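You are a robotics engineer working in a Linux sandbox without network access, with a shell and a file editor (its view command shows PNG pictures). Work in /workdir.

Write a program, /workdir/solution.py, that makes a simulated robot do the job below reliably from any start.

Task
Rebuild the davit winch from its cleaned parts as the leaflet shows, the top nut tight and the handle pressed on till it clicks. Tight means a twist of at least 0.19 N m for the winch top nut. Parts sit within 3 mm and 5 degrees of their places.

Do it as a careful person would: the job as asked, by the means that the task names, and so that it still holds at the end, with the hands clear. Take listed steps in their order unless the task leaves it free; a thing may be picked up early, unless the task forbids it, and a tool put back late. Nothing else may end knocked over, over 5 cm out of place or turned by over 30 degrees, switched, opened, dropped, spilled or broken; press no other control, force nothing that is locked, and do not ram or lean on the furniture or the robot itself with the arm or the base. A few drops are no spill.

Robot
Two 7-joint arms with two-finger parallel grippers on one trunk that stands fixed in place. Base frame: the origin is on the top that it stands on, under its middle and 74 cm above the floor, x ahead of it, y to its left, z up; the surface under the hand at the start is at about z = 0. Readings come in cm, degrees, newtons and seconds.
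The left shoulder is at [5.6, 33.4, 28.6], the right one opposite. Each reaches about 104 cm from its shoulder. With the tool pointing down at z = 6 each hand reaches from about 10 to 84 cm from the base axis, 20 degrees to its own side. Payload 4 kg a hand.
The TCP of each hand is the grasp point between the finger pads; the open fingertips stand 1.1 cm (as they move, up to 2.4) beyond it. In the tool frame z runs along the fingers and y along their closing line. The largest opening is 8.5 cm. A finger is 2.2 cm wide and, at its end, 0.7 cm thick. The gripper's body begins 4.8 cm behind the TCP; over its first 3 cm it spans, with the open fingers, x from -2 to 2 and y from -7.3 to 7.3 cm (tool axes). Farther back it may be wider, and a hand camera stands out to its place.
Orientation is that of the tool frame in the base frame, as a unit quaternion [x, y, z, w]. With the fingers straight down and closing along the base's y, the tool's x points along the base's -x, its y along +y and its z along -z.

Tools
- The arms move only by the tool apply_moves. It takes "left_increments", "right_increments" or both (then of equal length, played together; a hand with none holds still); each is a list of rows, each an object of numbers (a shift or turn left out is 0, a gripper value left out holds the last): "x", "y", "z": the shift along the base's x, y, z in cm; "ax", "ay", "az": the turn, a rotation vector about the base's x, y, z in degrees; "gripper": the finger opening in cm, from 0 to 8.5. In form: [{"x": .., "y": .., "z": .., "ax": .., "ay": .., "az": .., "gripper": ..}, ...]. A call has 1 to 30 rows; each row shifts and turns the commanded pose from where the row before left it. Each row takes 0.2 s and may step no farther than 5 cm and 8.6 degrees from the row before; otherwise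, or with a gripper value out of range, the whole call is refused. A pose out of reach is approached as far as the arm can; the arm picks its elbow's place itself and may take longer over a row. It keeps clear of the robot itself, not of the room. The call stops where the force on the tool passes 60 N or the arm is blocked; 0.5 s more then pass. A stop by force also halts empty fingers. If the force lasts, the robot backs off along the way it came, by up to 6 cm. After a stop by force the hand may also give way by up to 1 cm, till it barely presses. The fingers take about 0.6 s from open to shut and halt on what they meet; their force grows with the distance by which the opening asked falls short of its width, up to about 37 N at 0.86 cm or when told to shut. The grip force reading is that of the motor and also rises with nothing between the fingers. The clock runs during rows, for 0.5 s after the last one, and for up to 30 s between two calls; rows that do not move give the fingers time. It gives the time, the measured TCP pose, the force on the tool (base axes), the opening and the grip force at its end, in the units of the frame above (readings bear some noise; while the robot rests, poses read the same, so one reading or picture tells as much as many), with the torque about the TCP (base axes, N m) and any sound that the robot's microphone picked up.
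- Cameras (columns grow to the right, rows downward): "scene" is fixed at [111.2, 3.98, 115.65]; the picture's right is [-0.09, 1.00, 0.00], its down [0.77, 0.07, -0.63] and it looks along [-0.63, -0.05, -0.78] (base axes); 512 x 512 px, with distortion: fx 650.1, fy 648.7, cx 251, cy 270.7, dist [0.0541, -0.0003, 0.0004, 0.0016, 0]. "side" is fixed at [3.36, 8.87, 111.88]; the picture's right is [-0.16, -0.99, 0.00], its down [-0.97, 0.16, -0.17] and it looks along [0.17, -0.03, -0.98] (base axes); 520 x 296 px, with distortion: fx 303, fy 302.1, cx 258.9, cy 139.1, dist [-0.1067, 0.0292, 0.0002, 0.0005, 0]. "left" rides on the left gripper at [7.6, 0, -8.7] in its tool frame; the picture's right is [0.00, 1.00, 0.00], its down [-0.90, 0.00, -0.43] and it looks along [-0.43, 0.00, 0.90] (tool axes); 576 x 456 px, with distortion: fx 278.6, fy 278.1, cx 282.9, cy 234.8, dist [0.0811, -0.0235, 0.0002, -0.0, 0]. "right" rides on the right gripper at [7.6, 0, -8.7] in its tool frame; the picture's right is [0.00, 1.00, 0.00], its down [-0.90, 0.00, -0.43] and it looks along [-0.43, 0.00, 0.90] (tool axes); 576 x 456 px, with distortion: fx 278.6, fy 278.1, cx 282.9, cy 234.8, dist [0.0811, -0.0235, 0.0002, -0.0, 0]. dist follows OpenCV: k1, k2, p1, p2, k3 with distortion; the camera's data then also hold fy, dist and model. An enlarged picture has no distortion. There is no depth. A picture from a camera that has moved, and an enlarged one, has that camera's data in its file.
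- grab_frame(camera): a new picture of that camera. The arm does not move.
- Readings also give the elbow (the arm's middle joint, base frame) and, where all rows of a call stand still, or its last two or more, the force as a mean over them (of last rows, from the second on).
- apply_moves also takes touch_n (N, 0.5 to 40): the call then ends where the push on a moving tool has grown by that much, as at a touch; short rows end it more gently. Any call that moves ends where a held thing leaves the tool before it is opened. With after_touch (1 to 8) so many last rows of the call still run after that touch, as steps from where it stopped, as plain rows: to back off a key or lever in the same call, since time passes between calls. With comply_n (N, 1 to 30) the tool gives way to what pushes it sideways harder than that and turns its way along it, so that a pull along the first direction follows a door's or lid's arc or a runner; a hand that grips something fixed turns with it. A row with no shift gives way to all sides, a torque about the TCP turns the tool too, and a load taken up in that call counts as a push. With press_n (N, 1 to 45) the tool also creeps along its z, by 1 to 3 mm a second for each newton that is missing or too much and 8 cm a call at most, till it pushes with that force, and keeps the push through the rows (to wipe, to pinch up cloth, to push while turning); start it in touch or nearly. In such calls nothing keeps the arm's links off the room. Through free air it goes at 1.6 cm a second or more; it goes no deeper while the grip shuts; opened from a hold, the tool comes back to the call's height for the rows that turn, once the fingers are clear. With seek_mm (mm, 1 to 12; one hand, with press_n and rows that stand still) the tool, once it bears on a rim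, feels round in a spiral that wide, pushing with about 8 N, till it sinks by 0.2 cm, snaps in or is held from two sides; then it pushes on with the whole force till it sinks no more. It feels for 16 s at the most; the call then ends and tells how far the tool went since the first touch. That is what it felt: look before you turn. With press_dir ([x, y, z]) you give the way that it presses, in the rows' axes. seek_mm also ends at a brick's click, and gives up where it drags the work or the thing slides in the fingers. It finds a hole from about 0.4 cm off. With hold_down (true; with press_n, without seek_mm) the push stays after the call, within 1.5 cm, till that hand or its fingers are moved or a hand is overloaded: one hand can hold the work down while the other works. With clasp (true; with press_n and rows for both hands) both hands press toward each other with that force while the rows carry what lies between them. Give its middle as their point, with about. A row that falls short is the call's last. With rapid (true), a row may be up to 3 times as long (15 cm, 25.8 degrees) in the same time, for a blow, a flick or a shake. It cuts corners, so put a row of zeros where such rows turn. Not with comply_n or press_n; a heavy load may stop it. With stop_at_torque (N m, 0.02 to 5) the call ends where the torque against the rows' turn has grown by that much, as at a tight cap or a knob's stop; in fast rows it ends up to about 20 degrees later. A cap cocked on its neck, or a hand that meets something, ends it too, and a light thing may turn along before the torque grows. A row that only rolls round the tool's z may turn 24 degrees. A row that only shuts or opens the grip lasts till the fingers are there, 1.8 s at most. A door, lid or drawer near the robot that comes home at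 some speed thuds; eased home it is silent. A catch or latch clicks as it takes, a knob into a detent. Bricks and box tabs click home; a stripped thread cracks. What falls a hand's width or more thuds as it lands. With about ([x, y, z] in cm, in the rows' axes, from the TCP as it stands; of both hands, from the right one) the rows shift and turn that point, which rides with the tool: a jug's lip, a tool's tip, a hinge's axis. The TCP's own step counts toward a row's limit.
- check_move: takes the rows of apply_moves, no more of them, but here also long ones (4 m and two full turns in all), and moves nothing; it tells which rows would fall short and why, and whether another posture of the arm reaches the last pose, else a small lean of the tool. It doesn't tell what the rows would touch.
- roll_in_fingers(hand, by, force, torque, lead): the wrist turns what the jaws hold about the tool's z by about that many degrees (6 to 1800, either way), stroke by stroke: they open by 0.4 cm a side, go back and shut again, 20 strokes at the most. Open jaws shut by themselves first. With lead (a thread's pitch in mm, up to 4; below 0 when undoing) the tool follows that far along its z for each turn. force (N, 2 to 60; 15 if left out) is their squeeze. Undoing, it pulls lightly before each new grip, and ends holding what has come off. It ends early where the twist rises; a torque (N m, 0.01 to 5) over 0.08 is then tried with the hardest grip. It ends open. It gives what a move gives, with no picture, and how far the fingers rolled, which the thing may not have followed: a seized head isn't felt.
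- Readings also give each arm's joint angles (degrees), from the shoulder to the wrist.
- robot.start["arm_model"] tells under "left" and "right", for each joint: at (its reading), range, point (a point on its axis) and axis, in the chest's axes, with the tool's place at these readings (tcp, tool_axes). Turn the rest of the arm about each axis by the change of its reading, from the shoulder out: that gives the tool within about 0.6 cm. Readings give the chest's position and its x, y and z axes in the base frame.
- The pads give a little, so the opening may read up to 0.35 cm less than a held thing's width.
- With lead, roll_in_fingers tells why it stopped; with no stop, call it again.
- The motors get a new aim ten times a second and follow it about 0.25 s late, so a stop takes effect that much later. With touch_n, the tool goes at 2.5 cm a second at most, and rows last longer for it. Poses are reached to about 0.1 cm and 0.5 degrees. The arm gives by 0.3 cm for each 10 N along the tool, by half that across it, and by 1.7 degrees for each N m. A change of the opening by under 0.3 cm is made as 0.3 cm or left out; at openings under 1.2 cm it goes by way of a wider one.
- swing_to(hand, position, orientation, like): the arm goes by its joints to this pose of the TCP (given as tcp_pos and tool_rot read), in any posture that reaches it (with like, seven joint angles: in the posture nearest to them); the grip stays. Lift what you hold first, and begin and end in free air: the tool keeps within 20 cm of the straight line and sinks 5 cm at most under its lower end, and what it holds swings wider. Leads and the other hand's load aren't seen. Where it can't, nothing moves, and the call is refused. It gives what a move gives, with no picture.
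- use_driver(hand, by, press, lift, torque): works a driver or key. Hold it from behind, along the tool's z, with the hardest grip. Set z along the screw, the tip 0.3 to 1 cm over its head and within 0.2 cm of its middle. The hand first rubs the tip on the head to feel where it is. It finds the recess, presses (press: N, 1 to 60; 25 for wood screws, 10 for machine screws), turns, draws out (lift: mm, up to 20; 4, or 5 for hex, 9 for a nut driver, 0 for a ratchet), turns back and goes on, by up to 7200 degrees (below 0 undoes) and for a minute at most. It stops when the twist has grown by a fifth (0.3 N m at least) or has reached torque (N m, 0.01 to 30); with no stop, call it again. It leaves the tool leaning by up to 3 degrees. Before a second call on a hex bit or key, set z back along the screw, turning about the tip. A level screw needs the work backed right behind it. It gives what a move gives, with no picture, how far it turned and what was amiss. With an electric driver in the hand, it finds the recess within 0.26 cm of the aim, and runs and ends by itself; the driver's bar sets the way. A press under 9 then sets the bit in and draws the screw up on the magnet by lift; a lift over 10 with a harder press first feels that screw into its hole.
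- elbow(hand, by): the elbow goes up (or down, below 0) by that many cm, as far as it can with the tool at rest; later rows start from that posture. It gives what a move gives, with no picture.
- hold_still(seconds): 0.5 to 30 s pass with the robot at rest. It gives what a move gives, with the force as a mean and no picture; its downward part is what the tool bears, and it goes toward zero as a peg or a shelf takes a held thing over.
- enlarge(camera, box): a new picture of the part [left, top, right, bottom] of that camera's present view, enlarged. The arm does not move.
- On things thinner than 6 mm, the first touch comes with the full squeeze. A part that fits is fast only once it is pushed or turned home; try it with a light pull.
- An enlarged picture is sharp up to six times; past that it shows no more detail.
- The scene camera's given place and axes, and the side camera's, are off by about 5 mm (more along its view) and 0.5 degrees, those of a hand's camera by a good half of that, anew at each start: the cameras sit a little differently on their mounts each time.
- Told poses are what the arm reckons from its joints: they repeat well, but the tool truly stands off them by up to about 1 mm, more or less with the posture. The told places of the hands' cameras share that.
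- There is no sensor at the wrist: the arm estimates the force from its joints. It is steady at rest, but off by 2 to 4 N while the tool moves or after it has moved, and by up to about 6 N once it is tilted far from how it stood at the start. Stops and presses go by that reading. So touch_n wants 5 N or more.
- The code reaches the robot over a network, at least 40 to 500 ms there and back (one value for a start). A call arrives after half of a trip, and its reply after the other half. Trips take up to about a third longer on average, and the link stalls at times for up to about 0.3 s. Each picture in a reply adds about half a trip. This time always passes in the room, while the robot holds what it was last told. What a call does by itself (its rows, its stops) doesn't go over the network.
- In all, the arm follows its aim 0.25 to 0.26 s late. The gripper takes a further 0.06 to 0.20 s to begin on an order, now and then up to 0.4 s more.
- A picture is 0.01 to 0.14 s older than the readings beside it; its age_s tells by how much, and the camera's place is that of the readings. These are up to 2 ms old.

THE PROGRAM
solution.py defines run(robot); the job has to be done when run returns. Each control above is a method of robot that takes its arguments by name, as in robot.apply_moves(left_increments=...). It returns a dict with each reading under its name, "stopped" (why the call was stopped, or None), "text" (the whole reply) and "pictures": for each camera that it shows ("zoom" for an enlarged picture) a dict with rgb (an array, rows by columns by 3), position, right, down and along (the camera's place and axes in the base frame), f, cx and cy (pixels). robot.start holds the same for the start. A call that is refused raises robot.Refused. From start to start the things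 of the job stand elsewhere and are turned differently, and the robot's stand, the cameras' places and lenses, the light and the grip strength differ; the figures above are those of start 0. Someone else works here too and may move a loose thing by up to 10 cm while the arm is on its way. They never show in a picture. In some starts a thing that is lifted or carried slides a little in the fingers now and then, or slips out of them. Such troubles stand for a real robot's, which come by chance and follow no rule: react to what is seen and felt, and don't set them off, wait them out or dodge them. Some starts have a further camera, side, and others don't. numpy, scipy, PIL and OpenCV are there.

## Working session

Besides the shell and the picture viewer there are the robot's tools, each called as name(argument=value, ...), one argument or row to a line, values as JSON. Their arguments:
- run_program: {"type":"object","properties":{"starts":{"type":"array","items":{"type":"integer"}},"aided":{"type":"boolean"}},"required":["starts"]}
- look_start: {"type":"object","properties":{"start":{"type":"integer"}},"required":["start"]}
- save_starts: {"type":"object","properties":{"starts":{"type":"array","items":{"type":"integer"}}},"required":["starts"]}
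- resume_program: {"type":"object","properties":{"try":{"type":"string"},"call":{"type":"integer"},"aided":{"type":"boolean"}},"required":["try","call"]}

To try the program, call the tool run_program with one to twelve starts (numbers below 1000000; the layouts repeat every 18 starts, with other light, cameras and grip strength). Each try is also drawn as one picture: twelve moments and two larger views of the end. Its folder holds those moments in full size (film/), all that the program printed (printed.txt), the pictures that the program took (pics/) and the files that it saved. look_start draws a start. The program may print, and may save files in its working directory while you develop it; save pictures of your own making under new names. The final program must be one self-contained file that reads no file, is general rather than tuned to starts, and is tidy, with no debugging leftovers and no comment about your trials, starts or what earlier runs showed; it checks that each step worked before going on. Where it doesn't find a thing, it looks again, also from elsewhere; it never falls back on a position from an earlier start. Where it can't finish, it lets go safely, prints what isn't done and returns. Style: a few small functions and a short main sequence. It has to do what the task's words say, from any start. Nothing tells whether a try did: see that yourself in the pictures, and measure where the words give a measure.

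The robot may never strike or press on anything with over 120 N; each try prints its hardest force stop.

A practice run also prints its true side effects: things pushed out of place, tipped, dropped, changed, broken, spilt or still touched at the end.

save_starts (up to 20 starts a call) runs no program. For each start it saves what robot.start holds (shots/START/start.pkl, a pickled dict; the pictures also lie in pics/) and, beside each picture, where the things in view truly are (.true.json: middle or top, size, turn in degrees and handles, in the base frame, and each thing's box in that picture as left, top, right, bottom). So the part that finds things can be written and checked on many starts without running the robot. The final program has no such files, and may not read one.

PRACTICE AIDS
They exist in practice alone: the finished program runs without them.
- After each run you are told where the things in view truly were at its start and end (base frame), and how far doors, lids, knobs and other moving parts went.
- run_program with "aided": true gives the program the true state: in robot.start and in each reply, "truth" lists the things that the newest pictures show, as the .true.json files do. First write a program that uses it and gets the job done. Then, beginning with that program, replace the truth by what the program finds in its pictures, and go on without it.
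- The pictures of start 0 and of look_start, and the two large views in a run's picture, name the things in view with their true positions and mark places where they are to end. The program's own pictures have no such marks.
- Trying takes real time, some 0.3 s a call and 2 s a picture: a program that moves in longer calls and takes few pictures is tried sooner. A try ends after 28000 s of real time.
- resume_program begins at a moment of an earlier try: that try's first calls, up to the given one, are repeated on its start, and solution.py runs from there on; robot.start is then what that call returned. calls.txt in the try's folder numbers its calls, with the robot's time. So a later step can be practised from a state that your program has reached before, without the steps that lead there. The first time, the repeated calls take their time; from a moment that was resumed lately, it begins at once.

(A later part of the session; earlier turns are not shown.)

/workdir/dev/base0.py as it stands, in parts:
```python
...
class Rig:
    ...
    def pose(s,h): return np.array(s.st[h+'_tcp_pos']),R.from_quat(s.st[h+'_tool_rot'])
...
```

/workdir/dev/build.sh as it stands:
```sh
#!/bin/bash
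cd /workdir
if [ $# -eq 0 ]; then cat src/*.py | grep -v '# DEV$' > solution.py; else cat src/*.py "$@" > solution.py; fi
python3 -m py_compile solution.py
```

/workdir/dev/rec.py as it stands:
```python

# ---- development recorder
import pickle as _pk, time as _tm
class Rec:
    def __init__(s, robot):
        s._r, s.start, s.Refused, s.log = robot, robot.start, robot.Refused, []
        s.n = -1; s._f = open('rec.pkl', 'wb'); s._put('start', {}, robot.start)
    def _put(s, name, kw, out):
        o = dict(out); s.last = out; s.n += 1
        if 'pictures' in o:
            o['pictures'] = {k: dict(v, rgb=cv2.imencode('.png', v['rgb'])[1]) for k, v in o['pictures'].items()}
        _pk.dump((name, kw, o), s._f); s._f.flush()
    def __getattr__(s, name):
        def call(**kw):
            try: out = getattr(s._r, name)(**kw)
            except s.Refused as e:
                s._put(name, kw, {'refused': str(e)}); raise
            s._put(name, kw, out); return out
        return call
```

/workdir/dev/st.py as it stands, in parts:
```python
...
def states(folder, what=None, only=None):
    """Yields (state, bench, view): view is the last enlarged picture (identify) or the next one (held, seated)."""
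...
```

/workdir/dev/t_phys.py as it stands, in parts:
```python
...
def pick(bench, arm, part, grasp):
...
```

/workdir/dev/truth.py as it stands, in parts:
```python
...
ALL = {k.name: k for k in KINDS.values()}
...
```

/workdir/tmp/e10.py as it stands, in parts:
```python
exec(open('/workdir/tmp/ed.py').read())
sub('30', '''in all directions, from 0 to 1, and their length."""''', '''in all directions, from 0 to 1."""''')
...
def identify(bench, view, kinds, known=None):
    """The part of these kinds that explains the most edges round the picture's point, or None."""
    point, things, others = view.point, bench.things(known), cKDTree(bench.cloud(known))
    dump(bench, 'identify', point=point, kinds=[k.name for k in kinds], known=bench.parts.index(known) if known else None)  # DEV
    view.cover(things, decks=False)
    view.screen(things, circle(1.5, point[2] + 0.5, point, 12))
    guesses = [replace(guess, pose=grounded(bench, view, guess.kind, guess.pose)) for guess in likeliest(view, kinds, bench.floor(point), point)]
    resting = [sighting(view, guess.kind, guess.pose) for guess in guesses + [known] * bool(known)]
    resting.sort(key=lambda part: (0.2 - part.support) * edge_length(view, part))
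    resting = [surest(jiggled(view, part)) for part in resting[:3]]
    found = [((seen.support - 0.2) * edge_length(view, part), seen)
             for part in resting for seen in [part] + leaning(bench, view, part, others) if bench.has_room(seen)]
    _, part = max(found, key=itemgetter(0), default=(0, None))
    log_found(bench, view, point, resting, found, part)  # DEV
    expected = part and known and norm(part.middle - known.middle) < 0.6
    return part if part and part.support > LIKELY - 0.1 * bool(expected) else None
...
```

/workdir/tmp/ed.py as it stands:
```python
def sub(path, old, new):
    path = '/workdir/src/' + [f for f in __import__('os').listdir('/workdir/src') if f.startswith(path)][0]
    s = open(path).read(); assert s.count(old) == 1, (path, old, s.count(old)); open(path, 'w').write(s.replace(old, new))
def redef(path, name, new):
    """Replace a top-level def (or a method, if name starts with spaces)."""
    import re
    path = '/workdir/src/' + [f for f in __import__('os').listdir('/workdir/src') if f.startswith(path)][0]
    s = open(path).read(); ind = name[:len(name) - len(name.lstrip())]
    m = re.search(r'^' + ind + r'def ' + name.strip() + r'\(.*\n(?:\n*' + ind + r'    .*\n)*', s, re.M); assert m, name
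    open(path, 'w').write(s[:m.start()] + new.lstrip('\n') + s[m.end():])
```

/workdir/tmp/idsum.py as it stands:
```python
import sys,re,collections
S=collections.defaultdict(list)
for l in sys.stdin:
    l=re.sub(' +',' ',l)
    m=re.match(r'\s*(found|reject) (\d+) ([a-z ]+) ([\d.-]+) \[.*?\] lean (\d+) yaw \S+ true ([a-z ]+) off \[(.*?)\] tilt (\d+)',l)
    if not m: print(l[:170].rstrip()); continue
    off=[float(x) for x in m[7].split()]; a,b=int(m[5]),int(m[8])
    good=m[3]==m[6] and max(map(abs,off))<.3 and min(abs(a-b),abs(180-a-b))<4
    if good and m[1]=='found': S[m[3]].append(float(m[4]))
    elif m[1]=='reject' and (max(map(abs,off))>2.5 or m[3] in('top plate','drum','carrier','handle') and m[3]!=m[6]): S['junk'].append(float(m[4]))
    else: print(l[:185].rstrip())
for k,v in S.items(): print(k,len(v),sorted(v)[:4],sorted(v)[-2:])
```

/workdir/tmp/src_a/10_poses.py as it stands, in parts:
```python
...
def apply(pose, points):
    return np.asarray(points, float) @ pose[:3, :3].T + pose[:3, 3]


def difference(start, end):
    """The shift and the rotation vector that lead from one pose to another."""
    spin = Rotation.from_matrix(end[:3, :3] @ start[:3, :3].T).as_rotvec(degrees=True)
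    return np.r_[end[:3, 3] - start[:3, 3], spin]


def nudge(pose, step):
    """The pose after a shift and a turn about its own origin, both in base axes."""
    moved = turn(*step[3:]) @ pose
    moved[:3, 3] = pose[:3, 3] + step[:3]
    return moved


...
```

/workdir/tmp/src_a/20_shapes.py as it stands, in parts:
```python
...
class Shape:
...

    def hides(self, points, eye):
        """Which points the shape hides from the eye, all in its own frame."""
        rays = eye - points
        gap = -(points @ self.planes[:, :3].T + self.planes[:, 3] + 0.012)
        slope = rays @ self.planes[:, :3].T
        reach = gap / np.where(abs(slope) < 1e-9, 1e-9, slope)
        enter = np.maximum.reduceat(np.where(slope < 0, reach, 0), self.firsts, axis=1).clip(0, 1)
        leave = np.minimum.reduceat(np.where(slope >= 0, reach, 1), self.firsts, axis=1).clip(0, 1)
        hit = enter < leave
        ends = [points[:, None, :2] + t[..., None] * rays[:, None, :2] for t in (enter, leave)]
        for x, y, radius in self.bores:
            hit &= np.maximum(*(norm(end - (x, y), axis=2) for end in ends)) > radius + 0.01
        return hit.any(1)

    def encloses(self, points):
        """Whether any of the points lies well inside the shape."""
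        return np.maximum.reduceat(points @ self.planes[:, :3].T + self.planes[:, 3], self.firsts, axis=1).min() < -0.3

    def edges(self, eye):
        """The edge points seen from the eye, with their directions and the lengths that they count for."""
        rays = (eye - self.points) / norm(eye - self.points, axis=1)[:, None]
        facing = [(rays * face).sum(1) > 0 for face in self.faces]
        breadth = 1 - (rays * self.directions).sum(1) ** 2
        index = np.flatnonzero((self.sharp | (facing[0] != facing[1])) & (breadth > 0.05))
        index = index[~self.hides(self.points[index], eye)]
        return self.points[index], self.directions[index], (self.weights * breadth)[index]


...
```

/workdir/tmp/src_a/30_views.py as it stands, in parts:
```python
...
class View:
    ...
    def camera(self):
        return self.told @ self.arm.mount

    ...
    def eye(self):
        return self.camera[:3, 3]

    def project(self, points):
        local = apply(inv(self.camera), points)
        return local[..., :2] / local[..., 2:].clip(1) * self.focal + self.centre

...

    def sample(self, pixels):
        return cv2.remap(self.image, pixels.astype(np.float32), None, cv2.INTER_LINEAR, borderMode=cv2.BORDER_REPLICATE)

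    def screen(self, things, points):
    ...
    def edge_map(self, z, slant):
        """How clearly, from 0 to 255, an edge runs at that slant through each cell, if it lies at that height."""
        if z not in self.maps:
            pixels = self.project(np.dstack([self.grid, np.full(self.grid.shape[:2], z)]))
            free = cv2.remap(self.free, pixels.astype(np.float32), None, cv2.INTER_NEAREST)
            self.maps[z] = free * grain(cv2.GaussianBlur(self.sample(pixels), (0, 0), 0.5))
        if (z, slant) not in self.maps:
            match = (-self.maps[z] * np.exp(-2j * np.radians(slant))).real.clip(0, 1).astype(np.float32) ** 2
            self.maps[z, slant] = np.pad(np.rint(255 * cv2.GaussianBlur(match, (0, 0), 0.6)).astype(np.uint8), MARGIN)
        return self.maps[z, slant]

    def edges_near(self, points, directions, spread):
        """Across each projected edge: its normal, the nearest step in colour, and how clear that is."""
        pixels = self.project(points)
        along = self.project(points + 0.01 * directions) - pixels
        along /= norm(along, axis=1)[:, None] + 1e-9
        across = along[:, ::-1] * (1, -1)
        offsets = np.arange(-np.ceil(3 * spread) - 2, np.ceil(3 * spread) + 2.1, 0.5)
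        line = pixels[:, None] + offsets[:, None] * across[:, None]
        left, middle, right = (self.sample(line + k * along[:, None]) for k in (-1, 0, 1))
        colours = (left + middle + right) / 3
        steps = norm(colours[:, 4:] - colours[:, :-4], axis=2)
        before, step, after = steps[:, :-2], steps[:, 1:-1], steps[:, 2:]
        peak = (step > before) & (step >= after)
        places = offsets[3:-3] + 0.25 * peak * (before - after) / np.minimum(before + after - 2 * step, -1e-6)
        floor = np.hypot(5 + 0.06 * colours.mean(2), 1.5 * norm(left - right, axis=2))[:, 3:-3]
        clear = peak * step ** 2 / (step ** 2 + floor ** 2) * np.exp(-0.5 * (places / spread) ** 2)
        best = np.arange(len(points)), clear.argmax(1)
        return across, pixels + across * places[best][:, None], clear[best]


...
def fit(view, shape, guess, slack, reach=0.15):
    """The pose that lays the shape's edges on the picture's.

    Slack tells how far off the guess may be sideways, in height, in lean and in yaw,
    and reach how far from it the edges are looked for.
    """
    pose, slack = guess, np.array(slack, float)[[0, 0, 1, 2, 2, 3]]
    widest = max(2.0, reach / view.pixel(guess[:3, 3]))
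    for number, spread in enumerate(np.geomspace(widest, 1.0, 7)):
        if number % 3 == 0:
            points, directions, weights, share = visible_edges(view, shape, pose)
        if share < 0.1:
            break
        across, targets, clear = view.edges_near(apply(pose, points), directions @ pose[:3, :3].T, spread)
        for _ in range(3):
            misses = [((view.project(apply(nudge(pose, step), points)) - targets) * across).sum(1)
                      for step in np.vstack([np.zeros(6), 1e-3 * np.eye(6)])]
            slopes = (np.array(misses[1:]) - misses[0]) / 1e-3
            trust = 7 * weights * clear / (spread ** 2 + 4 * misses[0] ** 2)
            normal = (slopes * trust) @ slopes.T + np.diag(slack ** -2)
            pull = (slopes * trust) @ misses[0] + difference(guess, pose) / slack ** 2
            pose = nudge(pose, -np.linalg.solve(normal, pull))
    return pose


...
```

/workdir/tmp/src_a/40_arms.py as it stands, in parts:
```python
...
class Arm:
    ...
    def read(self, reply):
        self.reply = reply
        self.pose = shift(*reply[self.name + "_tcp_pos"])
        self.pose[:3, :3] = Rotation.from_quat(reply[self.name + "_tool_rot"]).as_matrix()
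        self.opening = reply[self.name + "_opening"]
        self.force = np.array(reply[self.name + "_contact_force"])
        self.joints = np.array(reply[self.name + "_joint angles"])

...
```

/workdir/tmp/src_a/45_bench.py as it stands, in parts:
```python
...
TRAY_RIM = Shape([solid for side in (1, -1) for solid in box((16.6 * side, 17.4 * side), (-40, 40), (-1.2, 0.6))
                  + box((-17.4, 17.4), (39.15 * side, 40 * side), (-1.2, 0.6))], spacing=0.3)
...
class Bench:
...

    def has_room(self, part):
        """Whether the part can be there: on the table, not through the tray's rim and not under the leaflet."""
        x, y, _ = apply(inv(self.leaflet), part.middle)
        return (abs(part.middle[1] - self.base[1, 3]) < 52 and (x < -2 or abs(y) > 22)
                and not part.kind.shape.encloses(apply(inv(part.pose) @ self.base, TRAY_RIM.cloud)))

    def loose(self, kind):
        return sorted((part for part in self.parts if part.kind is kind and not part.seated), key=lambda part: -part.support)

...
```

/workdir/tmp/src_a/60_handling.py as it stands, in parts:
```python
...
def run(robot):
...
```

```bash
cd /workdir && cat tmp/id_old_?.txt | python3 tmp/idsum.py | cut -c1-150 | tail -42; python3 tmp/e10.py; cat > tmp/p1.py <<'EOF'
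exec(open('/workdir/dev/st.py').read())
import cProfile,pstats,itertools
L=list(itertools.islice(states('016_start43','identify'),0,74,6))
def go():
    for s,b,v in L:
        t=time.time(); identify(b,v,[ALL[k] for k in s['kinds']],b.parts[s['known']] if s['known'] is not None else None); print('      ',len(s['kinds']),round(time.time()-t,1))
cProfile.run('go()','/workdir/tmp/prof'); pstats.Stats('/workdir/tmp/prof').sort_stats('tottime').print_stats(14)
EOF
OMP_NUM_THREADS=1 python3 tmp/p1.py | cut -c1-150
```

```text
 found 217 bearing 0.45 [1.25 4.51 1.79] lean 92 yaw 48 true pawl off [-14.25 4.31 -0.11] tilt 0 yaw -86.0 | pawlL:1.9/0.56 bearingL:1.8/0.38 spacerL:
 found 225 pawl 0.69 [28.36 6.09 1.9 ] lean 0 yaw -19 true pawl off [-0.34 -0.11 -0. ] tilt 0 yaw -20.0 | pawlL:0.3/0.24 pawl:0.7/0.28 pawl:5.4/0.69 l
 found 271 bearing 0.45 [1.2 4.67 1.79] lean 92 yaw 48 true pawl off [-14.3 4.47 -0.11] tilt 0 yaw -86.0 | spacerL:0.1/0.21 bearingL:1.8/0.38 spacerL:
 found 272 spacer 0.52 [ 3.21 -29.21 1.71] lean 92 yaw 40 true handle off [-17.39 1.89 -3.19] tilt 0 yaw -90.0 | bearingL:0.8/0.28 pawlL:1.4/0.50 spac
 found 312 spacer 0.46 [19.06 42.58 1.67] lean 90 yaw -91 true pawl off [ 3.96 21.58 -0.23] tilt 0 yaw -93.0 | spacerL:2.8/0.40 bearingL:3.1/0.43 spac
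 found nothing [20.66 51.56 1. ]
 found nothing [21.07 46.7 1. ]
 found nothing [-2.1 43.9 1. ]
 found nothing [ 1.35 44.02 1. ]
 found 346 spacer 0.43 [ 9.3 41.73 1.84] lean 107 yaw 10 true pawl off [-5.8 20.73 -0.06] tilt 0 yaw -93.0 | spacerL:-0.5/0.17 pawlL:0.1/0.21 pawlL:0.
 found nothing [-0.64 46.87 1. ]
 found nothing [ 47.74 -63.36 1. ]
 found 371 spacer 0.47 [ 52.21 -60.32 1.68] lean 90 yaw 123 true top plate off [ 11.61 -19.72 -0.62] tilt 0 yaw -90.0 | spacerL:0.0/0.20 spacerL:3.3/0
 reject 372 pawl 0.22 [ 32.01 -34.24 1.68] lean 90 yaw 47 true top nut off [ 1.51 1.36 -0.12] tilt 0 yaw -59.0 | spacerL:-0.6/0.16 bearingL:-0.5/0.16 
 found 403 bearing 0.46 [1.17 4.62 1.79] lean 92 yaw -111 true pawl off [-13.93 -16.38 -0.11] tilt 0 yaw -93.0 | bearingL:0.0/0.20 bearingL:2.0/0.39 s
 found nothing [ 47.84 -63.44 1. ]
 reject 435 pawl 0.21 [ 31.81 -34.2 1.77] lean 88 yaw 94 true top nut off [ 1.31 1.4 -0.03] tilt 0 yaw -59.0 | spacerL:-0.7/0.15 pawl:-0.7/0.13 pawlL:
 found 466 spacer 0.49 [19.15 42.63 1.67] lean 90 yaw -91 true pawl off [ 4.05 21.63 -0.23] tilt 0 yaw -93.0 | spacerL:3.0/0.42 bearingL:3.4/0.45 spac
 found nothing [20.88 51.26 1. ]
 found nothing [21.1 46.6 1. ]
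 found nothing [-1.16 45.79 1. ]
 found nothing [ 1.4 44.02 1. ]
 found 489 pawl 0.48 [ 2.13 35.79 0.46] lean 103 yaw 82 true pawl off [-12.97 14.79 -1.44] tilt 0 yaw -93.0 | spacerL:-0.3/0.18 pawlL:0.0/0.20 spacerL
 found nothing [-2.43 43.65 1. ]
 found nothing [ 6.71 49.65 1. ]
 found nothing [-3.33 52.97 1. ]
 found nothing [-2.18 43.74 1. ]
 found nothing [ 1.52 44.03 1. ]
 found nothing [10.8 52.77 1. ]
 found 515 pawl 0.71 [-9.04 7. 0.6 ] lean 101 yaw -93 true pawl off [-24.14 -14. -1.3 ] tilt 0 yaw -93.0 | small g:-0.0/0.00 large g:-0.0/0.00 pawlL:0
 found 518 bearing 0.60 [-16.56 7.72 1.84] lean 86 yaw -49 true pawl off [-31.66 -13.28 -0.06] tilt 0 yaw -93.0 | spacerL:-0.0/0.00 small gL:-0.0/0.00
junk 204 [0.0, 0.0, 0.07, 0.08] [0.39, 0.39]
carrier 15 [0.56, 0.61, 0.63, 0.64] [0.76, 0.78]
spacer 12 [0.75, 0.77, 0.79, 0.84] [0.89, 0.9]
bearing 20 [0.56, 0.65, 0.66, 0.71] [0.86, 0.88]
small gear 43 [0.58, 0.58, 0.58, 0.59] [0.8, 0.82]
pawl 62 [0.56, 0.56, 0.62, 0.65] [0.9, 0.9]
large gear 16 [0.55, 0.57, 0.58, 0.63] [0.74, 0.77]
drum 12 [0.54, 0.55, 0.56, 0.57] [0.64, 0.66]
top plate 10 [0.67, 0.69, 0.71, 0.72] [0.88, 0.9]
top nut 10 [0.6, 0.65, 0.67, 0.68] [0.74, 0.74]
handle 11 [0.52, 0.54, 0.55, 0.55] [0.64, 0.66]
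  reject 28 drum 0.12 [44.82 21.77  6.43] lean 0 yaw 180 true carrier off [0.72 3.87 4.23] tilt 0 yaw -78.0 | drum:0.12 drum:0.12 ev -4.71
       1 2.6
  found 34 bearing 0.84 [46.55 35.29  2.5 ] lean 0 yaw -180 true bearing off [-0.05 -0.11 -0.  ] tilt 0 yaw -90.0 | bearing:0.84 spacer:0.35 spacerL:0
       6 6.1
  reject 43 handle 0.33 [13.12 42.74  1.28] lean 90 yaw -79 true small gear off [-10.78   4.84  -0.62] tilt 0 yaw -124.0 | handleL:0.33 handleL:0.31 h
       1 6.8
  found 49 small gear 0.71 [23.86 37.82  1.9 ] lean 0 yaw 19 true small gear off [-0.04 -0.08  0.  ] tilt 0 yaw -124.0 | small g:0.71 pawlL:0.24 pawlL
       6 5.1
  reject 58 handle 0.37 [45.4   0.65  2.77] lean 92 yaw -18 true pedestal off [ 9.8  -0.75 -6.33] tilt 0 yaw -90.0 | handleL:0.37 handleL:0.36 handleL
       1 7.0
  found 67 pawl 0.70 [15.98 -1.63  0.48] lean 90 yaw -13 true pawl off [-0.12 -0.03 -0.02] tilt 90 yaw 78.0 | pawlL:0.70 pawlL:0.69 spacerL:0.24 ev 4.
       6 4.8
  found 96 large gear 0.77 [16.12 30.71  0.73] lean 0 yaw -2 true large gear off [0.02 0.01 0.03] tilt 0 yaw 65.0 | large g:0.77 large g:0.76 large gL
       1 4.4
  found 184 small gear 0.69 [33.95  4.19  3.89] lean 0 yaw 71 true small gear off [-0.05 -0.01 -0.01] tilt 0 yaw 131.0 | small g:0.69 small g:0.69 sma
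       1 3.3
  found 276 pawl 0.86 [26.57 38.1   1.9 ] lean 0 yaw 149 true pawl off [-0.03 -0.1   0.  ] tilt 0 yaw 149.0 | pawl:0.86 pawl:0.85 pawlL:0.60 ev 7.29
       1 1.5
  found 351 pawl 0.90 [32.28  1.5   5.79] lean 0 yaw -90 true pawl off [-0.02 -0.   -0.01] tilt 0 yaw -90.0 | pawl:0.90 pawl:0.90 pawl:0.47 ev 7.31
       1 1.4
  found 418 bearing 0.88 [43.02 28.7   2.52] lean 0 yaw 176 true bearing off [0.02 0.   0.02] tilt 0 yaw -27.0 | bearing:0.88 bearing:0.88 bearingL:0.
       1 1.7
  found 486 drum 0.64 [ 43.07 -17.57   6.43] lean 0 yaw 179 true drum off [-0.03  0.03  0.03] tilt 0 yaw -90.0 | drum:0.63 drum:0.64 ev 24.95
       1 1.7
  found 566 handle 0.58 [ 25.47 -21.11   4.86] lean 0 yaw -90 true handle off [-0.13 -0.01 -0.04] tilt 0 yaw -90.0 | handle:0.58 handle:0.57 handle:0.
       1 7.3
Sun Jan  3 13:14:46 2027    /workdir/tmp/prof

         9958535 function calls (9958444 primitive calls) in 53.627 seconds

   Ordered by: internal time
   List reduced from 308 to 14 due to restriction <14>

   ncalls  tottime  percall  cumtime  percall filename:lineno(function)
    11192   10.221    0.001   16.990    0.002 <string>:157(hides)
   293391    7.580    0.000    7.580    0.000 {method 'reduce' of 'numpy.ufunc' objects}
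     6104    3.643    0.001   12.461    0.002 <string>:439(edges_near)
    22613    3.253    0.000    3.253    0.000 {method 'reduceat' of 'numpy.ufunc' objects}
     3641    3.132    0.001   18.093    0.005 <string>:503(edge_scores)
    18578    2.460    0.000    2.460    0.000 {remap}
   277709    1.944    0.000    2.017    0.000 <string>:44(apply)
    24416    1.595    0.000    4.124    0.000 <string>:447(<genexpr>)
   130270    1.429    0.000    5.121    0.000 <string>:376(project)
      763    1.166    0.002   29.724    0.039 <string>:478(fit)
   132174    0.962    0.000    0.962    0.000 {Rodrigues}
   128184    0.840    0.000    2.606    0.000 <string>:54(nudge)
```

```bash
cd /workdir && cat > tmp/e11.py <<'EOF'
exec(open('/workdir/tmp/ed.py').read())
redef('20', '    hides', '''
    def hides(self, points, eye):
        """Which points the shape hides from the eye, all in its own frame.

        A ray crosses a plane where its length from the point is a certain multiple of its length from the eye.
        """
        planes, near = self.planes + (0, 0, 0, 0.012), np.c_[points, np.ones(len(points))].astype(np.float32)
        heights = planes @ (*eye, 1) + 1e-9
        enter, leave = (pick.reduceat(near @ np.where(sign * heights > 0, -planes.T / heights, [[0], [0], [0], [other]]).astype(np.float32),
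                                      self.firsts, axis=1).clip(0) for pick, sign, other in ((np.maximum, -1, 0), (np.minimum, 1, 1e6)))
        rows, columns = np.nonzero(enter < leave)
        ends = [(points[rows, :2] + ratio[rows, columns, None] * eye[:2]) / (1 + ratio[rows, columns, None]) for ratio in (enter, leave)]
        hit = np.ones(len(rows), bool)
        for x, y, radius in self.bores:
            hit &= np.maximum(*(length(end - (x, y)) for end in ends)) > radius + 0.01
        return np.bincount(rows[hit], minlength=len(points)) > 0
''')
sub('10', '''def difference(start, end):''', '''def length(vectors):
    return np.sqrt(np.einsum("...i,...i", vectors, vectors))


def difference(start, end):''')
sub('30', '''            misses = [((view.project(apply(nudge(pose, step), points)) - targets) * across).sum(1)
                      for step in np.vstack([np.zeros(6), 1e-3 * np.eye(6)])]
            slopes = (np.array(misses[1:]) - misses[0]) / 1e-3
            trust = 7 * weights * clear / (spread ** 2 + 4 * misses[0] ** 2)
            normal = (slopes * trust) @ slopes.T + np.diag(slack ** -2)
            pull = (slopes * trust) @ misses[0] + difference(guess, pose) / slack ** 2
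''', '''            placed = apply(pose, points)
            local = apply(inv(view.camera), placed)
            misses = ((view.project(placed) - targets) * across).sum(1)
            slopes = np.c_[across, -(across * local[:, :2]).sum(1) / local[:, 2]] * view.focal / local[:, 2:] @ view.camera[:3, :3].T
            slopes = np.c_[slopes, np.radians(np.cross(placed - pose[:3, 3], slopes))].T
            trust = 7 * weights * clear / (spread ** 2 + 4 * misses ** 2)
            normal = (slopes * trust) @ slopes.T + np.diag(slack ** -2)
            pull = (slopes * trust) @ misses + difference(guess, pose) / slack ** 2
''')
sub('30', "steps = norm(colours[:, 4:] - colours[:, :-4], axis=2)", "steps = length(colours[:, 4:] - colours[:, :-4])")
sub('30', "floor = np.hypot(5 + 0.06 * colours.mean(2), 1.5 * norm(left - right, axis=2))[:, 3:-3]", "floor = np.hypot(5 + colours @ np.float32([0.02] * 3), 1.5 * length(left - right))[:, 3:-3]")
sub('30', "along /= norm(along, axis=1)[:, None] + 1e-9", "along /= length(along)[:, None] + 1e-9")
sub('30', '''        line = pixels[:, None] + offsets[:, None] * across[:, None]
        left, middle, right = (self.sample(line + k * along[:, None]) for k in (-1, 0, 1))
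''', '''        line = pixels[:, :, None] + across[:, :, None] * offsets
        left, middle, right = (self.sample(*(line + k * along[:, :, None]).swapaxes(0, 1)) for k in (-1, 0, 1))
''')
sub('30', '''    def sample(self, pixels):
        return cv2.remap(self.image, pixels.astype(np.float32), None, cv2.INTER_LINEAR, borderMode=cv2.BORDER_REPLICATE)
''', '''    def sample(self, columns, rows):
        return cv2.remap(self.image, np.float32(columns), np.float32(rows), cv2.INTER_LINEAR, borderMode=cv2.BORDER_REPLICATE)
''')
sub('30', "cv2.GaussianBlur(self.sample(pixels), (0, 0), 0.5)", "cv2.GaussianBlur(self.sample(*np.moveaxis(pixels, 2, 0)), (0, 0), 0.5)")
sub('20', "rays = (eye - self.points) / norm(eye - self.points, axis=1)[:, None]", "rays = (eye - self.points) / length(eye - self.points)[:, None]")
redef('45', '    has_room', '''
    def has_room(self, part):
        """Whether the part can be there: on the table, not under the leaflet, not in the robot and not through the tray's rim."""
        x, y, _ = apply(inv(self.leaflet), part.middle)
        return (part.middle[0] > -7 and abs(part.middle[1] - self.base[1, 3]) < 52 and (x < -2 or abs(y) > 22)
                and not any(shape.encloses(apply(inv(pose), [part.middle])) for shape, pose in self.posts)
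                and not part.kind.shape.encloses(apply(inv(part.pose) @ self.base, TRAY_RIM.cloud)))
''')
EOF
python3 tmp/e11.py; OMP_NUM_THREADS=1 python3 tmp/p1.py | cut -c1-130
```

```text
  reject 28 drum 0.12 [44.83 21.77  6.43] lean 0 yaw -1 true carrier off [0.73 3.87 4.23] tilt 0 yaw -78.0 | drum:0.12 drum:0.12 e
       1 1.0
  found 34 bearing 0.84 [46.55 35.29  2.5 ] lean 0 yaw -180 true bearing off [-0.05 -0.11 -0.  ] tilt 0 yaw -90.0 | bearing:0.84 s
       6 2.6
  reject 43 handle 0.33 [13.12 42.74  1.28] lean 90 yaw -80 true small gear off [-10.78   4.84  -0.62] tilt 0 yaw -124.0 | handleL
       1 3.4
  found 49 small gear 0.71 [23.86 37.82  1.9 ] lean 0 yaw 19 true small gear off [-0.04 -0.08  0.  ] tilt 0 yaw -124.0 | small g:0
       6 2.7
  reject 58 handle 0.37 [45.41  0.69  2.93] lean 92 yaw -22 true pedestal off [ 9.81 -0.71 -6.17] tilt 0 yaw -90.0 | handleL:0.37 
       1 3.5
  found 67 pawl 0.70 [15.98 -1.63  0.48] lean 90 yaw -13 true pawl off [-0.12 -0.03 -0.02] tilt 90 yaw 78.0 | pawlL:0.70 pawlL:0.6
       6 2.7
  found 96 large gear 0.76 [16.12 30.71  0.73] lean 0 yaw -2 true large gear off [0.02 0.01 0.03] tilt 0 yaw 65.0 | large g:0.76 l
       1 2.3
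  found 184 small gear 0.69 [33.95  4.19  3.89] lean 0 yaw 71 true small gear off [-0.05 -0.01 -0.01] tilt 0 yaw 131.0 | small g:0
       1 1.7
  found 276 pawl 0.86 [26.57 38.1   1.9 ] lean 0 yaw 149 true pawl off [-0.03 -0.1   0.  ] tilt 0 yaw 149.0 | pawl:0.86 pawl:0.85 
       1 0.9
  found 351 pawl 0.90 [32.28  1.5   5.79] lean 0 yaw -90 true pawl off [-0.02 -0.   -0.01] tilt 0 yaw -90.0 | pawl:0.90 pawl:0.90 
       1 0.9
  found 418 bearing 0.88 [43.02 28.7   2.52] lean 0 yaw 176 true bearing off [0.02 0.   0.02] tilt 0 yaw -27.0 | bearing:0.88 bear
       1 1.1
  found 486 drum 0.64 [ 43.07 -17.57   6.43] lean 0 yaw 179 true drum off [-0.03  0.03  0.03] tilt 0 yaw -90.0 | drum:0.64 drum:0.
       1 0.9
  found 566 handle 0.58 [ 25.47 -21.11   4.86] lean 0 yaw -90 true handle off [-0.13 -0.01 -0.04] tilt 0 yaw -90.0 | handle:0.58 h
       1 3.9
Sun Jan  3 13:15:53 2027    /workdir/tmp/prof

         8583056 function calls (8582965 primitive calls) in 27.488 seconds

   Ordered by: internal time
   List reduced from 323 to 14 due to restriction <14>

   ncalls  tottime  percall  cumtime  percall filename:lineno(function)
    23316    3.015    0.000    3.015    0.000 {method 'reduceat' of 'numpy.ufunc' objects}
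     6104    2.461    0.000    6.214    0.001 <string>:445(edges_near)
     3641    2.404    0.001    9.693    0.003 <string>:511(edge_scores)
    18578    1.836    0.000    1.836    0.000 {remap}
   156355    1.534    0.000    1.534    0.000 {method 'reduce' of 'numpy.ufunc' objects}
      763    0.896    0.001   14.321    0.019 <string>:484(fit)
    33588    0.806    0.000    3.853    0.000 <string>:168(<genexpr>)
    40340    0.785    0.000    0.785    0.000 {built-in method numpy._core._multiarray_umath.c_einsum}
   103091    0.752    0.000    0.779    0.000 <string>:44(apply)
   364100    0.748    0.000    2.684    0.000 <string>:434(edge_map)
    11196    0.691    0.000    5.259    0.000 <string>:161(hides)
    16023    0.548    0.000    1.739    0.000 <string>:52(difference)
```

```bash
cd /workdir && dev/build.sh dev/rec.py dev/truth.py && python3 -m pyflakes solution.py 2>/dev/null | head
```

```text
(no output)
```

run_program(
  starts=[45,46,47,48,49,50],
  aided=true,
)

```text
start 45: the program ran to its end; ended at 1287 s after 578 calls; force stops 0; side effects: none; picture: runs/019_start45/film.png
truly, at the start (base frame, cm): large winch gear middle [15.9, 18.7, 0.7], turned -124.0 degrees; small winch gear middle [25.3, 39.4, 1.9], turned 89.0 degrees; small winch gear middle [16.3, 31.8, 0.7], turned -92.0 degrees; small winch gear middle [29.9, 36.8, 1.9], turned -166.0 degrees; gear carrier middle [44.1, 22.9, 2.2], turned -78.0 degrees; winch pawl middle [33.7, 21.2, 1.9], turned -20.0 degrees; winch pawl middle [24.1, 43.7, 1.9], turned -36.0 degrees; winch pawl middle [17.0, 25.1, 0.7], turned 69.0 degrees; roller bearing middle [45.6, 33.4, 2.5], turned -90.0 degrees; bearing spacer middle [35.1, 43.0, 2.0], turned 14.0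 degrees; roller bearing middle [47.6, 43.8, 2.5], turned 57.0 degrees; winch drum middle [43.1, -12.6, 6.4], turned -90.0 degrees; winch top plate middle [45.6, -25.6, 2.3], turned -90.0 degrees; winch top nut middle [37.6, -25.6, 1.8], turned 159.0 degrees; winch handle middle [25.6, -16.1, 4.9], turned -90.0 degrees; winch pedestal middle [35.6, 6.4, 9.1], turned -90.0 degrees
truly, at the end (base frame, cm): large winch gear middle [35.6, 6.5, 3.9], turned -77.0 degrees; small winch gear middle [38.8, 6.4, 3.9], turned 116.0 degrees; small winch gear middle [34.0, 3.6, 3.9], turned 145.0 degrees; small winch gear middle [34.0, 9.3, 3.9], turned -4.0 degrees; gear carrier middle [35.6, 6.4, 5.6], turned -90.0 degrees; winch pawl middle [37.3, 9.2, 5.8], turned 150.0 degrees; winch pawl middle [32.3, 6.5, 5.8], turned -89.0 degrees; winch pawl middle [37.2, 3.5, 5.8], turned 31.0 degrees; roller bearing middle [35.6, 6.4, 7.8], turned -90.0 degrees; bearing spacer middle [35.6, 6.4, 9.9], turned 15.0 degrees; roller bearing middle [35.6, 6.4, 12.0], turned 59.0 degrees; winch drum middle [35.7, 6.4, 8.4], turned -90.0 degrees; winch top plate middle [35.6, 6.4, 13.9], turned -90.0 degrees; winch top nut middle [35.6, 6.4, 14.7], turned 114.0 degrees; winch handle middle [35.6, -1.1, 19.2], turned -90.0 degrees
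The winch is rebuilt: the top nut is tight and the handle has clicked.

start 46: the program ran to its end; ended at 1245 s after 628 calls; force stops 0; side effects: none; picture: runs/019_start46/film.png
truly, at the start (base frame, cm): large winch gear middle [30.8, 36.5, 1.9], turned 112.0 degrees; small winch gear middle [16.4, 40.0, 0.7], turned 154.0 degrees; small winch gear middle [30.0, 43.8, 1.9], turned 23.0 degrees; small winch gear middle [16.2, 8.7, 0.7], turned 39.0 degrees; gear carrier middle [44.1, 22.9, 2.2], turned -78.0 degrees; winch pawl middle [33.7, 21.2, 1.9], turned -20.0 degrees; winch pawl middle [19.5, 39.2, 2.2], turned -147.0 degrees; winch pawl middle [16.7, 19.0, 0.7], turned -125.0 degrees; roller bearing middle [41.0, 36.3, 2.5], turned 141.0 degrees; bearing spacer middle [38.6, 40.4, 2.0], turned -90.0 degrees; roller bearing middle [46.9, 39.1, 2.5], turned 86.0 degrees; winch drum middle [43.1, -12.6, 6.4], turned -90.0 degrees; winch top plate middle [45.6, -25.6, 2.3], turned -90.0 degrees; winch top nut middle [55.0, -27.2, 0.6], turned -4.0 degrees; winch handle middle [25.6, -16.1, 4.9], turned -90.0 degrees; winch pedestal middle [35.6, 6.4, 9.1], turned -90.0 degrees
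truly, at the end (base frame, cm): large winch gear middle [35.6, 6.4, 3.9], turned 96.0 degrees; small winch gear middle [34.0, 3.6, 3.9], turned 33.0 degrees; small winch gear middle [38.8, 6.4, 3.9], turned -41.0 degrees; small winch gear middle [33.9, 9.2, 3.9], turned 154.0 degrees; gear carrier middle [35.6, 6.4, 5.6], turned -90.0 degrees; winch pawl middle [37.3, 9.3, 5.8], turned 149.0 degrees; winch pawl middle [37.2, 3.5, 5.8], turned 30.0 degrees; winch pawl middle [32.3, 6.5, 5.8], turned -90.0 degrees; roller bearing middle [35.6, 6.4, 7.8], turned 127.0 degrees; bearing spacer middle [35.6, 6.4, 9.9], turned -120.0 degrees; roller bearing middle [35.6, 6.4, 12.0], turned 90.0 degrees; winch drum middle [35.6, 6.4, 8.4], turned -90.0 degrees; winch top plate middle [42.7, -17.1, 1.4], turned -82.0 degrees; winch top nut middle [55.0, -27.2, 0.6], turned -4.0 degrees; winch handle middle [25.6, -16.1, 4.9], turned -90.0 degrees
Stopped: the top plate could not be fitted. Not fitted: top plate, top nut, handle.

start 47: the program ran to its end; ended at 1290 s after 578 calls; force stops 0; side effects: none; picture: runs/019_start47/film.png
truly, at the start (base frame, cm): large winch gear middle [25.0, 9.0, 1.9], turned -90.0 degrees; small winch gear middle [47.0, 28.9, 2.4], turned 55.0 degrees; small winch gear middle [28.0, 31.9, 1.9], turned 72.0 degrees; small winch gear middle [23.7, 28.9, 2.4], turned 102.0 degrees; gear carrier middle [43.5, 11.5, 2.2], turned -78.0 degrees; winch pawl middle [33.1, 9.8, 1.9], turned -20.0 degrees; winch pawl middle [27.5, 28.1, 1.9], turned -162.0 degrees; winch pawl middle [33.0, 23.3, 1.9], turned 30.0 degrees; roller bearing middle [42.3, 29.4, 2.5], turned -141.0 degrees; bearing spacer middle [54.6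, 26.6, 0.8], turned 56.0 degrees; roller bearing middle [33.1, 32.4, 2.5], turned 101.0 degrees; winch drum middle [42.5, -24.0, 6.4], turned -90.0 degrees; winch top plate middle [45.0, -37.0, 2.3], turned -90.0 degrees; winch top nut middle [55.3, -30.8, 0.6], turned 51.0 degrees; winch handle middle [25.0, -27.5, 4.9], turned -90.0 degrees; winch leaflet middle [63.0, -5.0, 13.3], turned -90.0 degrees
truly, at the end (base frame, cm): large winch gear middle [35.0, -5.0, 3.9], turned -135.0 degrees; small winch gear middle [33.3, -7.8, 3.9], turned -169.0 degrees; small winch gear middle [38.2, -5.0, 3.9], turned -177.0 degrees; small winch gear middle [33.4, -2.2, 3.9], turned 11.0 degrees; gear carrier middle [35.0, -5.0, 5.6], turned -90.0 degrees; winch pawl middle [31.8, -5.0, 5.8], turned -90.0 degrees; winch pawl middle [36.6, -7.9, 5.8], turned 30.0 degrees; winch pawl middle [36.8, -2.2, 5.8], turned 151.0 degrees; roller bearing middle [35.0, -5.0, 7.8], turned -136.0 degrees; bearing spacer middle [35.0, -5.0, 9.9], turned 7.0 degrees; roller bearing middle [35.0, -5.0, 12.0], turned 96.0 degrees; winch drum middle [35.1, -5.0, 8.4], turned -91.0 degrees; winch top plate middle [35.0, -5.0, 13.9], turned -90.0 degrees; winch top nut middle [35.0, -5.0, 14.7], turned -36.0 degrees; winch handle middle [35.0, -12.5, 19.2], turned -90.0 degrees
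The winch is rebuilt: the top nut is tight and the handle has clicked.

start 48: the program ran to its end; ended at 1741 s after 857 calls; force stops 0; side effects: none; picture: runs/019_start48/film.png
truly, at the start (base frame, cm): large winch gear middle [16.1, 2.3, 0.7], turned -32.0 degrees; small winch gear middle [28.6, 37.6, 1.9], turned -171.0 degrees; small winch gear middle [21.3, 34.2, 1.9], turned 177.0 degrees; small winch gear middle [20.1, 29.5, 1.9], turned 0.0 degrees; gear carrier middle [44.1, 17.9, 2.2], turned -78.0 degrees; winch pawl middle [33.7, 16.2, 1.9], turned -20.0 degrees; winch pawl middle [20.0, 24.9, 1.9], turned 90.0 degrees; winch pawl middle [37.1, 10.7, 1.7], turned -82.0 degrees; roller bearing middle [45.7, 30.0, 2.5], turned -114.0 degrees; bearing spacer middle [44.7, 39.2, 2.2], turned -15.0 degrees; roller bearing middle [55.4, 36.8, 1.3], turned -44.0 degrees; winch drum middle [43.1, -17.6, 6.4], turned -90.0 degrees; winch top plate middle [45.6, -30.6, 2.3], turned -90.0 degrees; winch top nut middle [39.1, -40.7, 0.6], turned 76.0 degrees; winch handle middle [25.6, -21.1, 4.9], turned -90.0 degrees; winch pedestal middle [35.6, 1.4, 9.1], turned -90.0 degrees
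truly, at the end (base frame, cm): large winch gear middle [35.6, 1.4, 3.9], turned -164.0 degrees; small winch gear middle [34.0, 4.2, 3.9], turned 40.0 degrees; small winch gear middle [38.8, 1.4, 3.9], turned -154.0 degrees; small winch gear middle [34.0, -1.4, 3.9], turned -147.0 degrees; gear carrier middle [35.6, 1.4, 5.6], turned -90.0 degrees; winch pawl middle [37.4, 4.2, 5.8], turned 150.0 degrees; winch pawl middle [32.3, 1.5, 5.8], turned -90.0 degrees; winch pawl middle [37.2, -1.5, 5.8], turned 30.0 degrees; roller bearing middle [35.6, 1.4, 7.8], turned -113.0 degrees; bearing spacer middle [35.6, 1.4, 9.9], turned 15.0 degrees; roller bearing middle [55.3, 36.4, 1.3], turned -45.0 degrees; winch drum middle [43.1, -17.6, 6.4], turned -90.0 degrees; winch top plate middle [45.6, -30.6, 2.3], turned -90.0 degrees; winch top nut middle [39.1, -40.7, 0.6], turned 76.0 degrees; winch handle middle [25.6, -21.1, 4.9], turned -90.0 degrees
Stopped: the bearing could not be fitted. Not fitted: bearing, drum, top plate, top nut, handle.

start 49: the program ran to its end; ended at 1399 s after 598 calls; force stops 0; side effects: none; picture: runs/019_start49/film.png
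truly, at the start (base frame, cm): large winch gear middle [10.6, 6.7, 0.7], turned 122.0 degrees; small winch gear middle [27.3, 32.3, 1.9], turned 115.0 degrees; small winch gear middle [10.9, 23.1, 0.7], turned -80.0 degrees; small winch gear middle [16.0, 29.9, 1.9], turned 129.0 degrees; gear carrier middle [40.5, 17.1, 2.2], turned -87.0 degrees; winch pawl middle [28.7, 11.2, 1.9], turned -20.0 degrees; winch pawl middle [20.2, 34.7, 1.9], turned 10.0 degrees; winch pawl middle [15.8, 19.5, 1.9], turned -145.0 degrees; roller bearing middle [35.0, 28.5, 2.5], turned 153.0 degrees; bearing spacer middle [35.0, 32.5, 2.0], turned 8.0 degrees; roller bearing middle [42.0, 33.8, 2.5], turned 1.0 degrees; winch drum middle [38.1, -22.6, 6.4], turned -90.0 degrees; winch top plate middle [40.6, -35.6, 2.3], turned -90.0 degrees; winch top nut middle [30.6, -30.5, 1.8], turned 75.0 degrees; winch handle middle [20.6, -26.1, 4.9], turned -90.0 degrees; winch leaflet middle [58.5, -4.3, 13.3], turned -90.0 degrees
truly, at the end (base frame, cm): large winch gear middle [30.6, -3.6, 3.9], turned 154.0 degrees; small winch gear middle [29.0, -0.7, 3.9], turned 18.0 degrees; small winch gear middle [29.0, -6.4, 3.9], turned 146.0 degrees; small winch gear middle [33.9, -3.6, 3.9], turned 139.0 degrees; gear carrier middle [30.6, -3.5, 5.6], turned -90.0 degrees; winch pawl middle [32.3, -0.7, 5.8], turned 151.0 degrees; roller bearing middle [30.6, -3.6, 7.8], turned 149.0 degrees; bearing spacer middle [30.6, -3.6, 9.9], turned 22.0 degrees; roller bearing middle [30.6, -3.6, 12.0], turned -1.0 degrees; winch drum middle [30.7, -3.6, 8.4], turned -88.0 degrees; winch top plate middle [30.6, -3.6, 13.9], turned -90.0 degrees; winch top nut middle [30.6, -3.6, 14.7], turned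 26.0 degrees; winch handle middle [30.6, -11.1, 19.2], turned -90.0 degrees
The winch is rebuilt: the top nut is tight and the handle has clicked.

start 50: the program ran to its end; ended at 1134 s after 516 calls; force stops 0; side effects: none; picture: runs/019_start50/film.png
truly, at the start (base frame, cm): large winch gear middle [16.3, 34.1, 0.7], turned 20.0 degrees; small winch gear middle [29.9, 36.1, 1.9], turned 125.0 degrees; small winch gear middle [23.7, 30.6, 1.9], turned -87.0 degrees; small winch gear middle [15.6, 5.1, 0.7], turned -133.0 degrees; gear carrier middle [44.3, 17.2, 2.2], turned -113.0 degrees; winch pawl middle [45.4, 8.5, 1.9], turned -146.0 degrees; winch pawl middle [16.3, 20.5, 0.7], turned -31.0 degrees; winch pawl middle [23.5, 23.1, 1.9], turned 159.0 degrees; roller bearing middle [46.0, 27.0, 2.5], turned -90.0 degrees; bearing spacer middle [39.9, 36.7, 2.0], turned -54.0 degrees; roller bearing middle [45.8, 33.5, 2.5], turned -4.0 degrees; winch drum middle [44.4, -19.0, 6.4], turned -90.0 degrees; winch top plate middle [45.6, -32.0, 2.5], turned -90.0 degrees; winch top nut middle [34.9, -33.6, 1.8], turned -86.0 degrees; winch handle middle [15.8, -5.5, 1.3], turned 91.0 degrees; winch pedestal middle [37.0, 0.0, 9.1], turned -90.0 degrees
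truly, at the end (base frame, cm): large winch gear middle [37.1, 0.0, 3.9], turned -121.0 degrees; small winch gear middle [35.4, 2.8, 3.9], turned -27.0 degrees; small winch gear middle [40.3, 0.0, 3.9], turned -64.0 degrees; small winch gear middle [35.4, -2.8, 3.9], turned -169.0 degrees; gear carrier middle [37.0, 0.0, 5.6], turned -90.0 degrees; winch pawl middle [38.6, -2.9, 5.8], turned 30.0 degrees; winch pawl middle [33.8, 0.0, 5.8], turned -90.0 degrees; winch pawl middle [38.8, 2.7, 5.8], turned 151.0 degrees; roller bearing middle [37.1, 0.0, 7.8], turned -90.0 degrees; bearing spacer middle [37.1, 0.0, 9.9], turned -52.0 degrees; roller bearing middle [37.1, 0.0, 12.0], turned -9.0 degrees; winch drum middle [37.1, 0.1, 8.4], turned -97.0 degrees; winch top plate middle [37.0, 0.0, 13.9], turned -91.0 degrees; winch top nut middle [37.0, 0.0, 14.7], turned -137.0 degrees; winch handle middle [36.9, -7.5, 19.2], turned -91.0 degrees
The winch is rebuilt: the top nut is tight and the handle has clicked.
```

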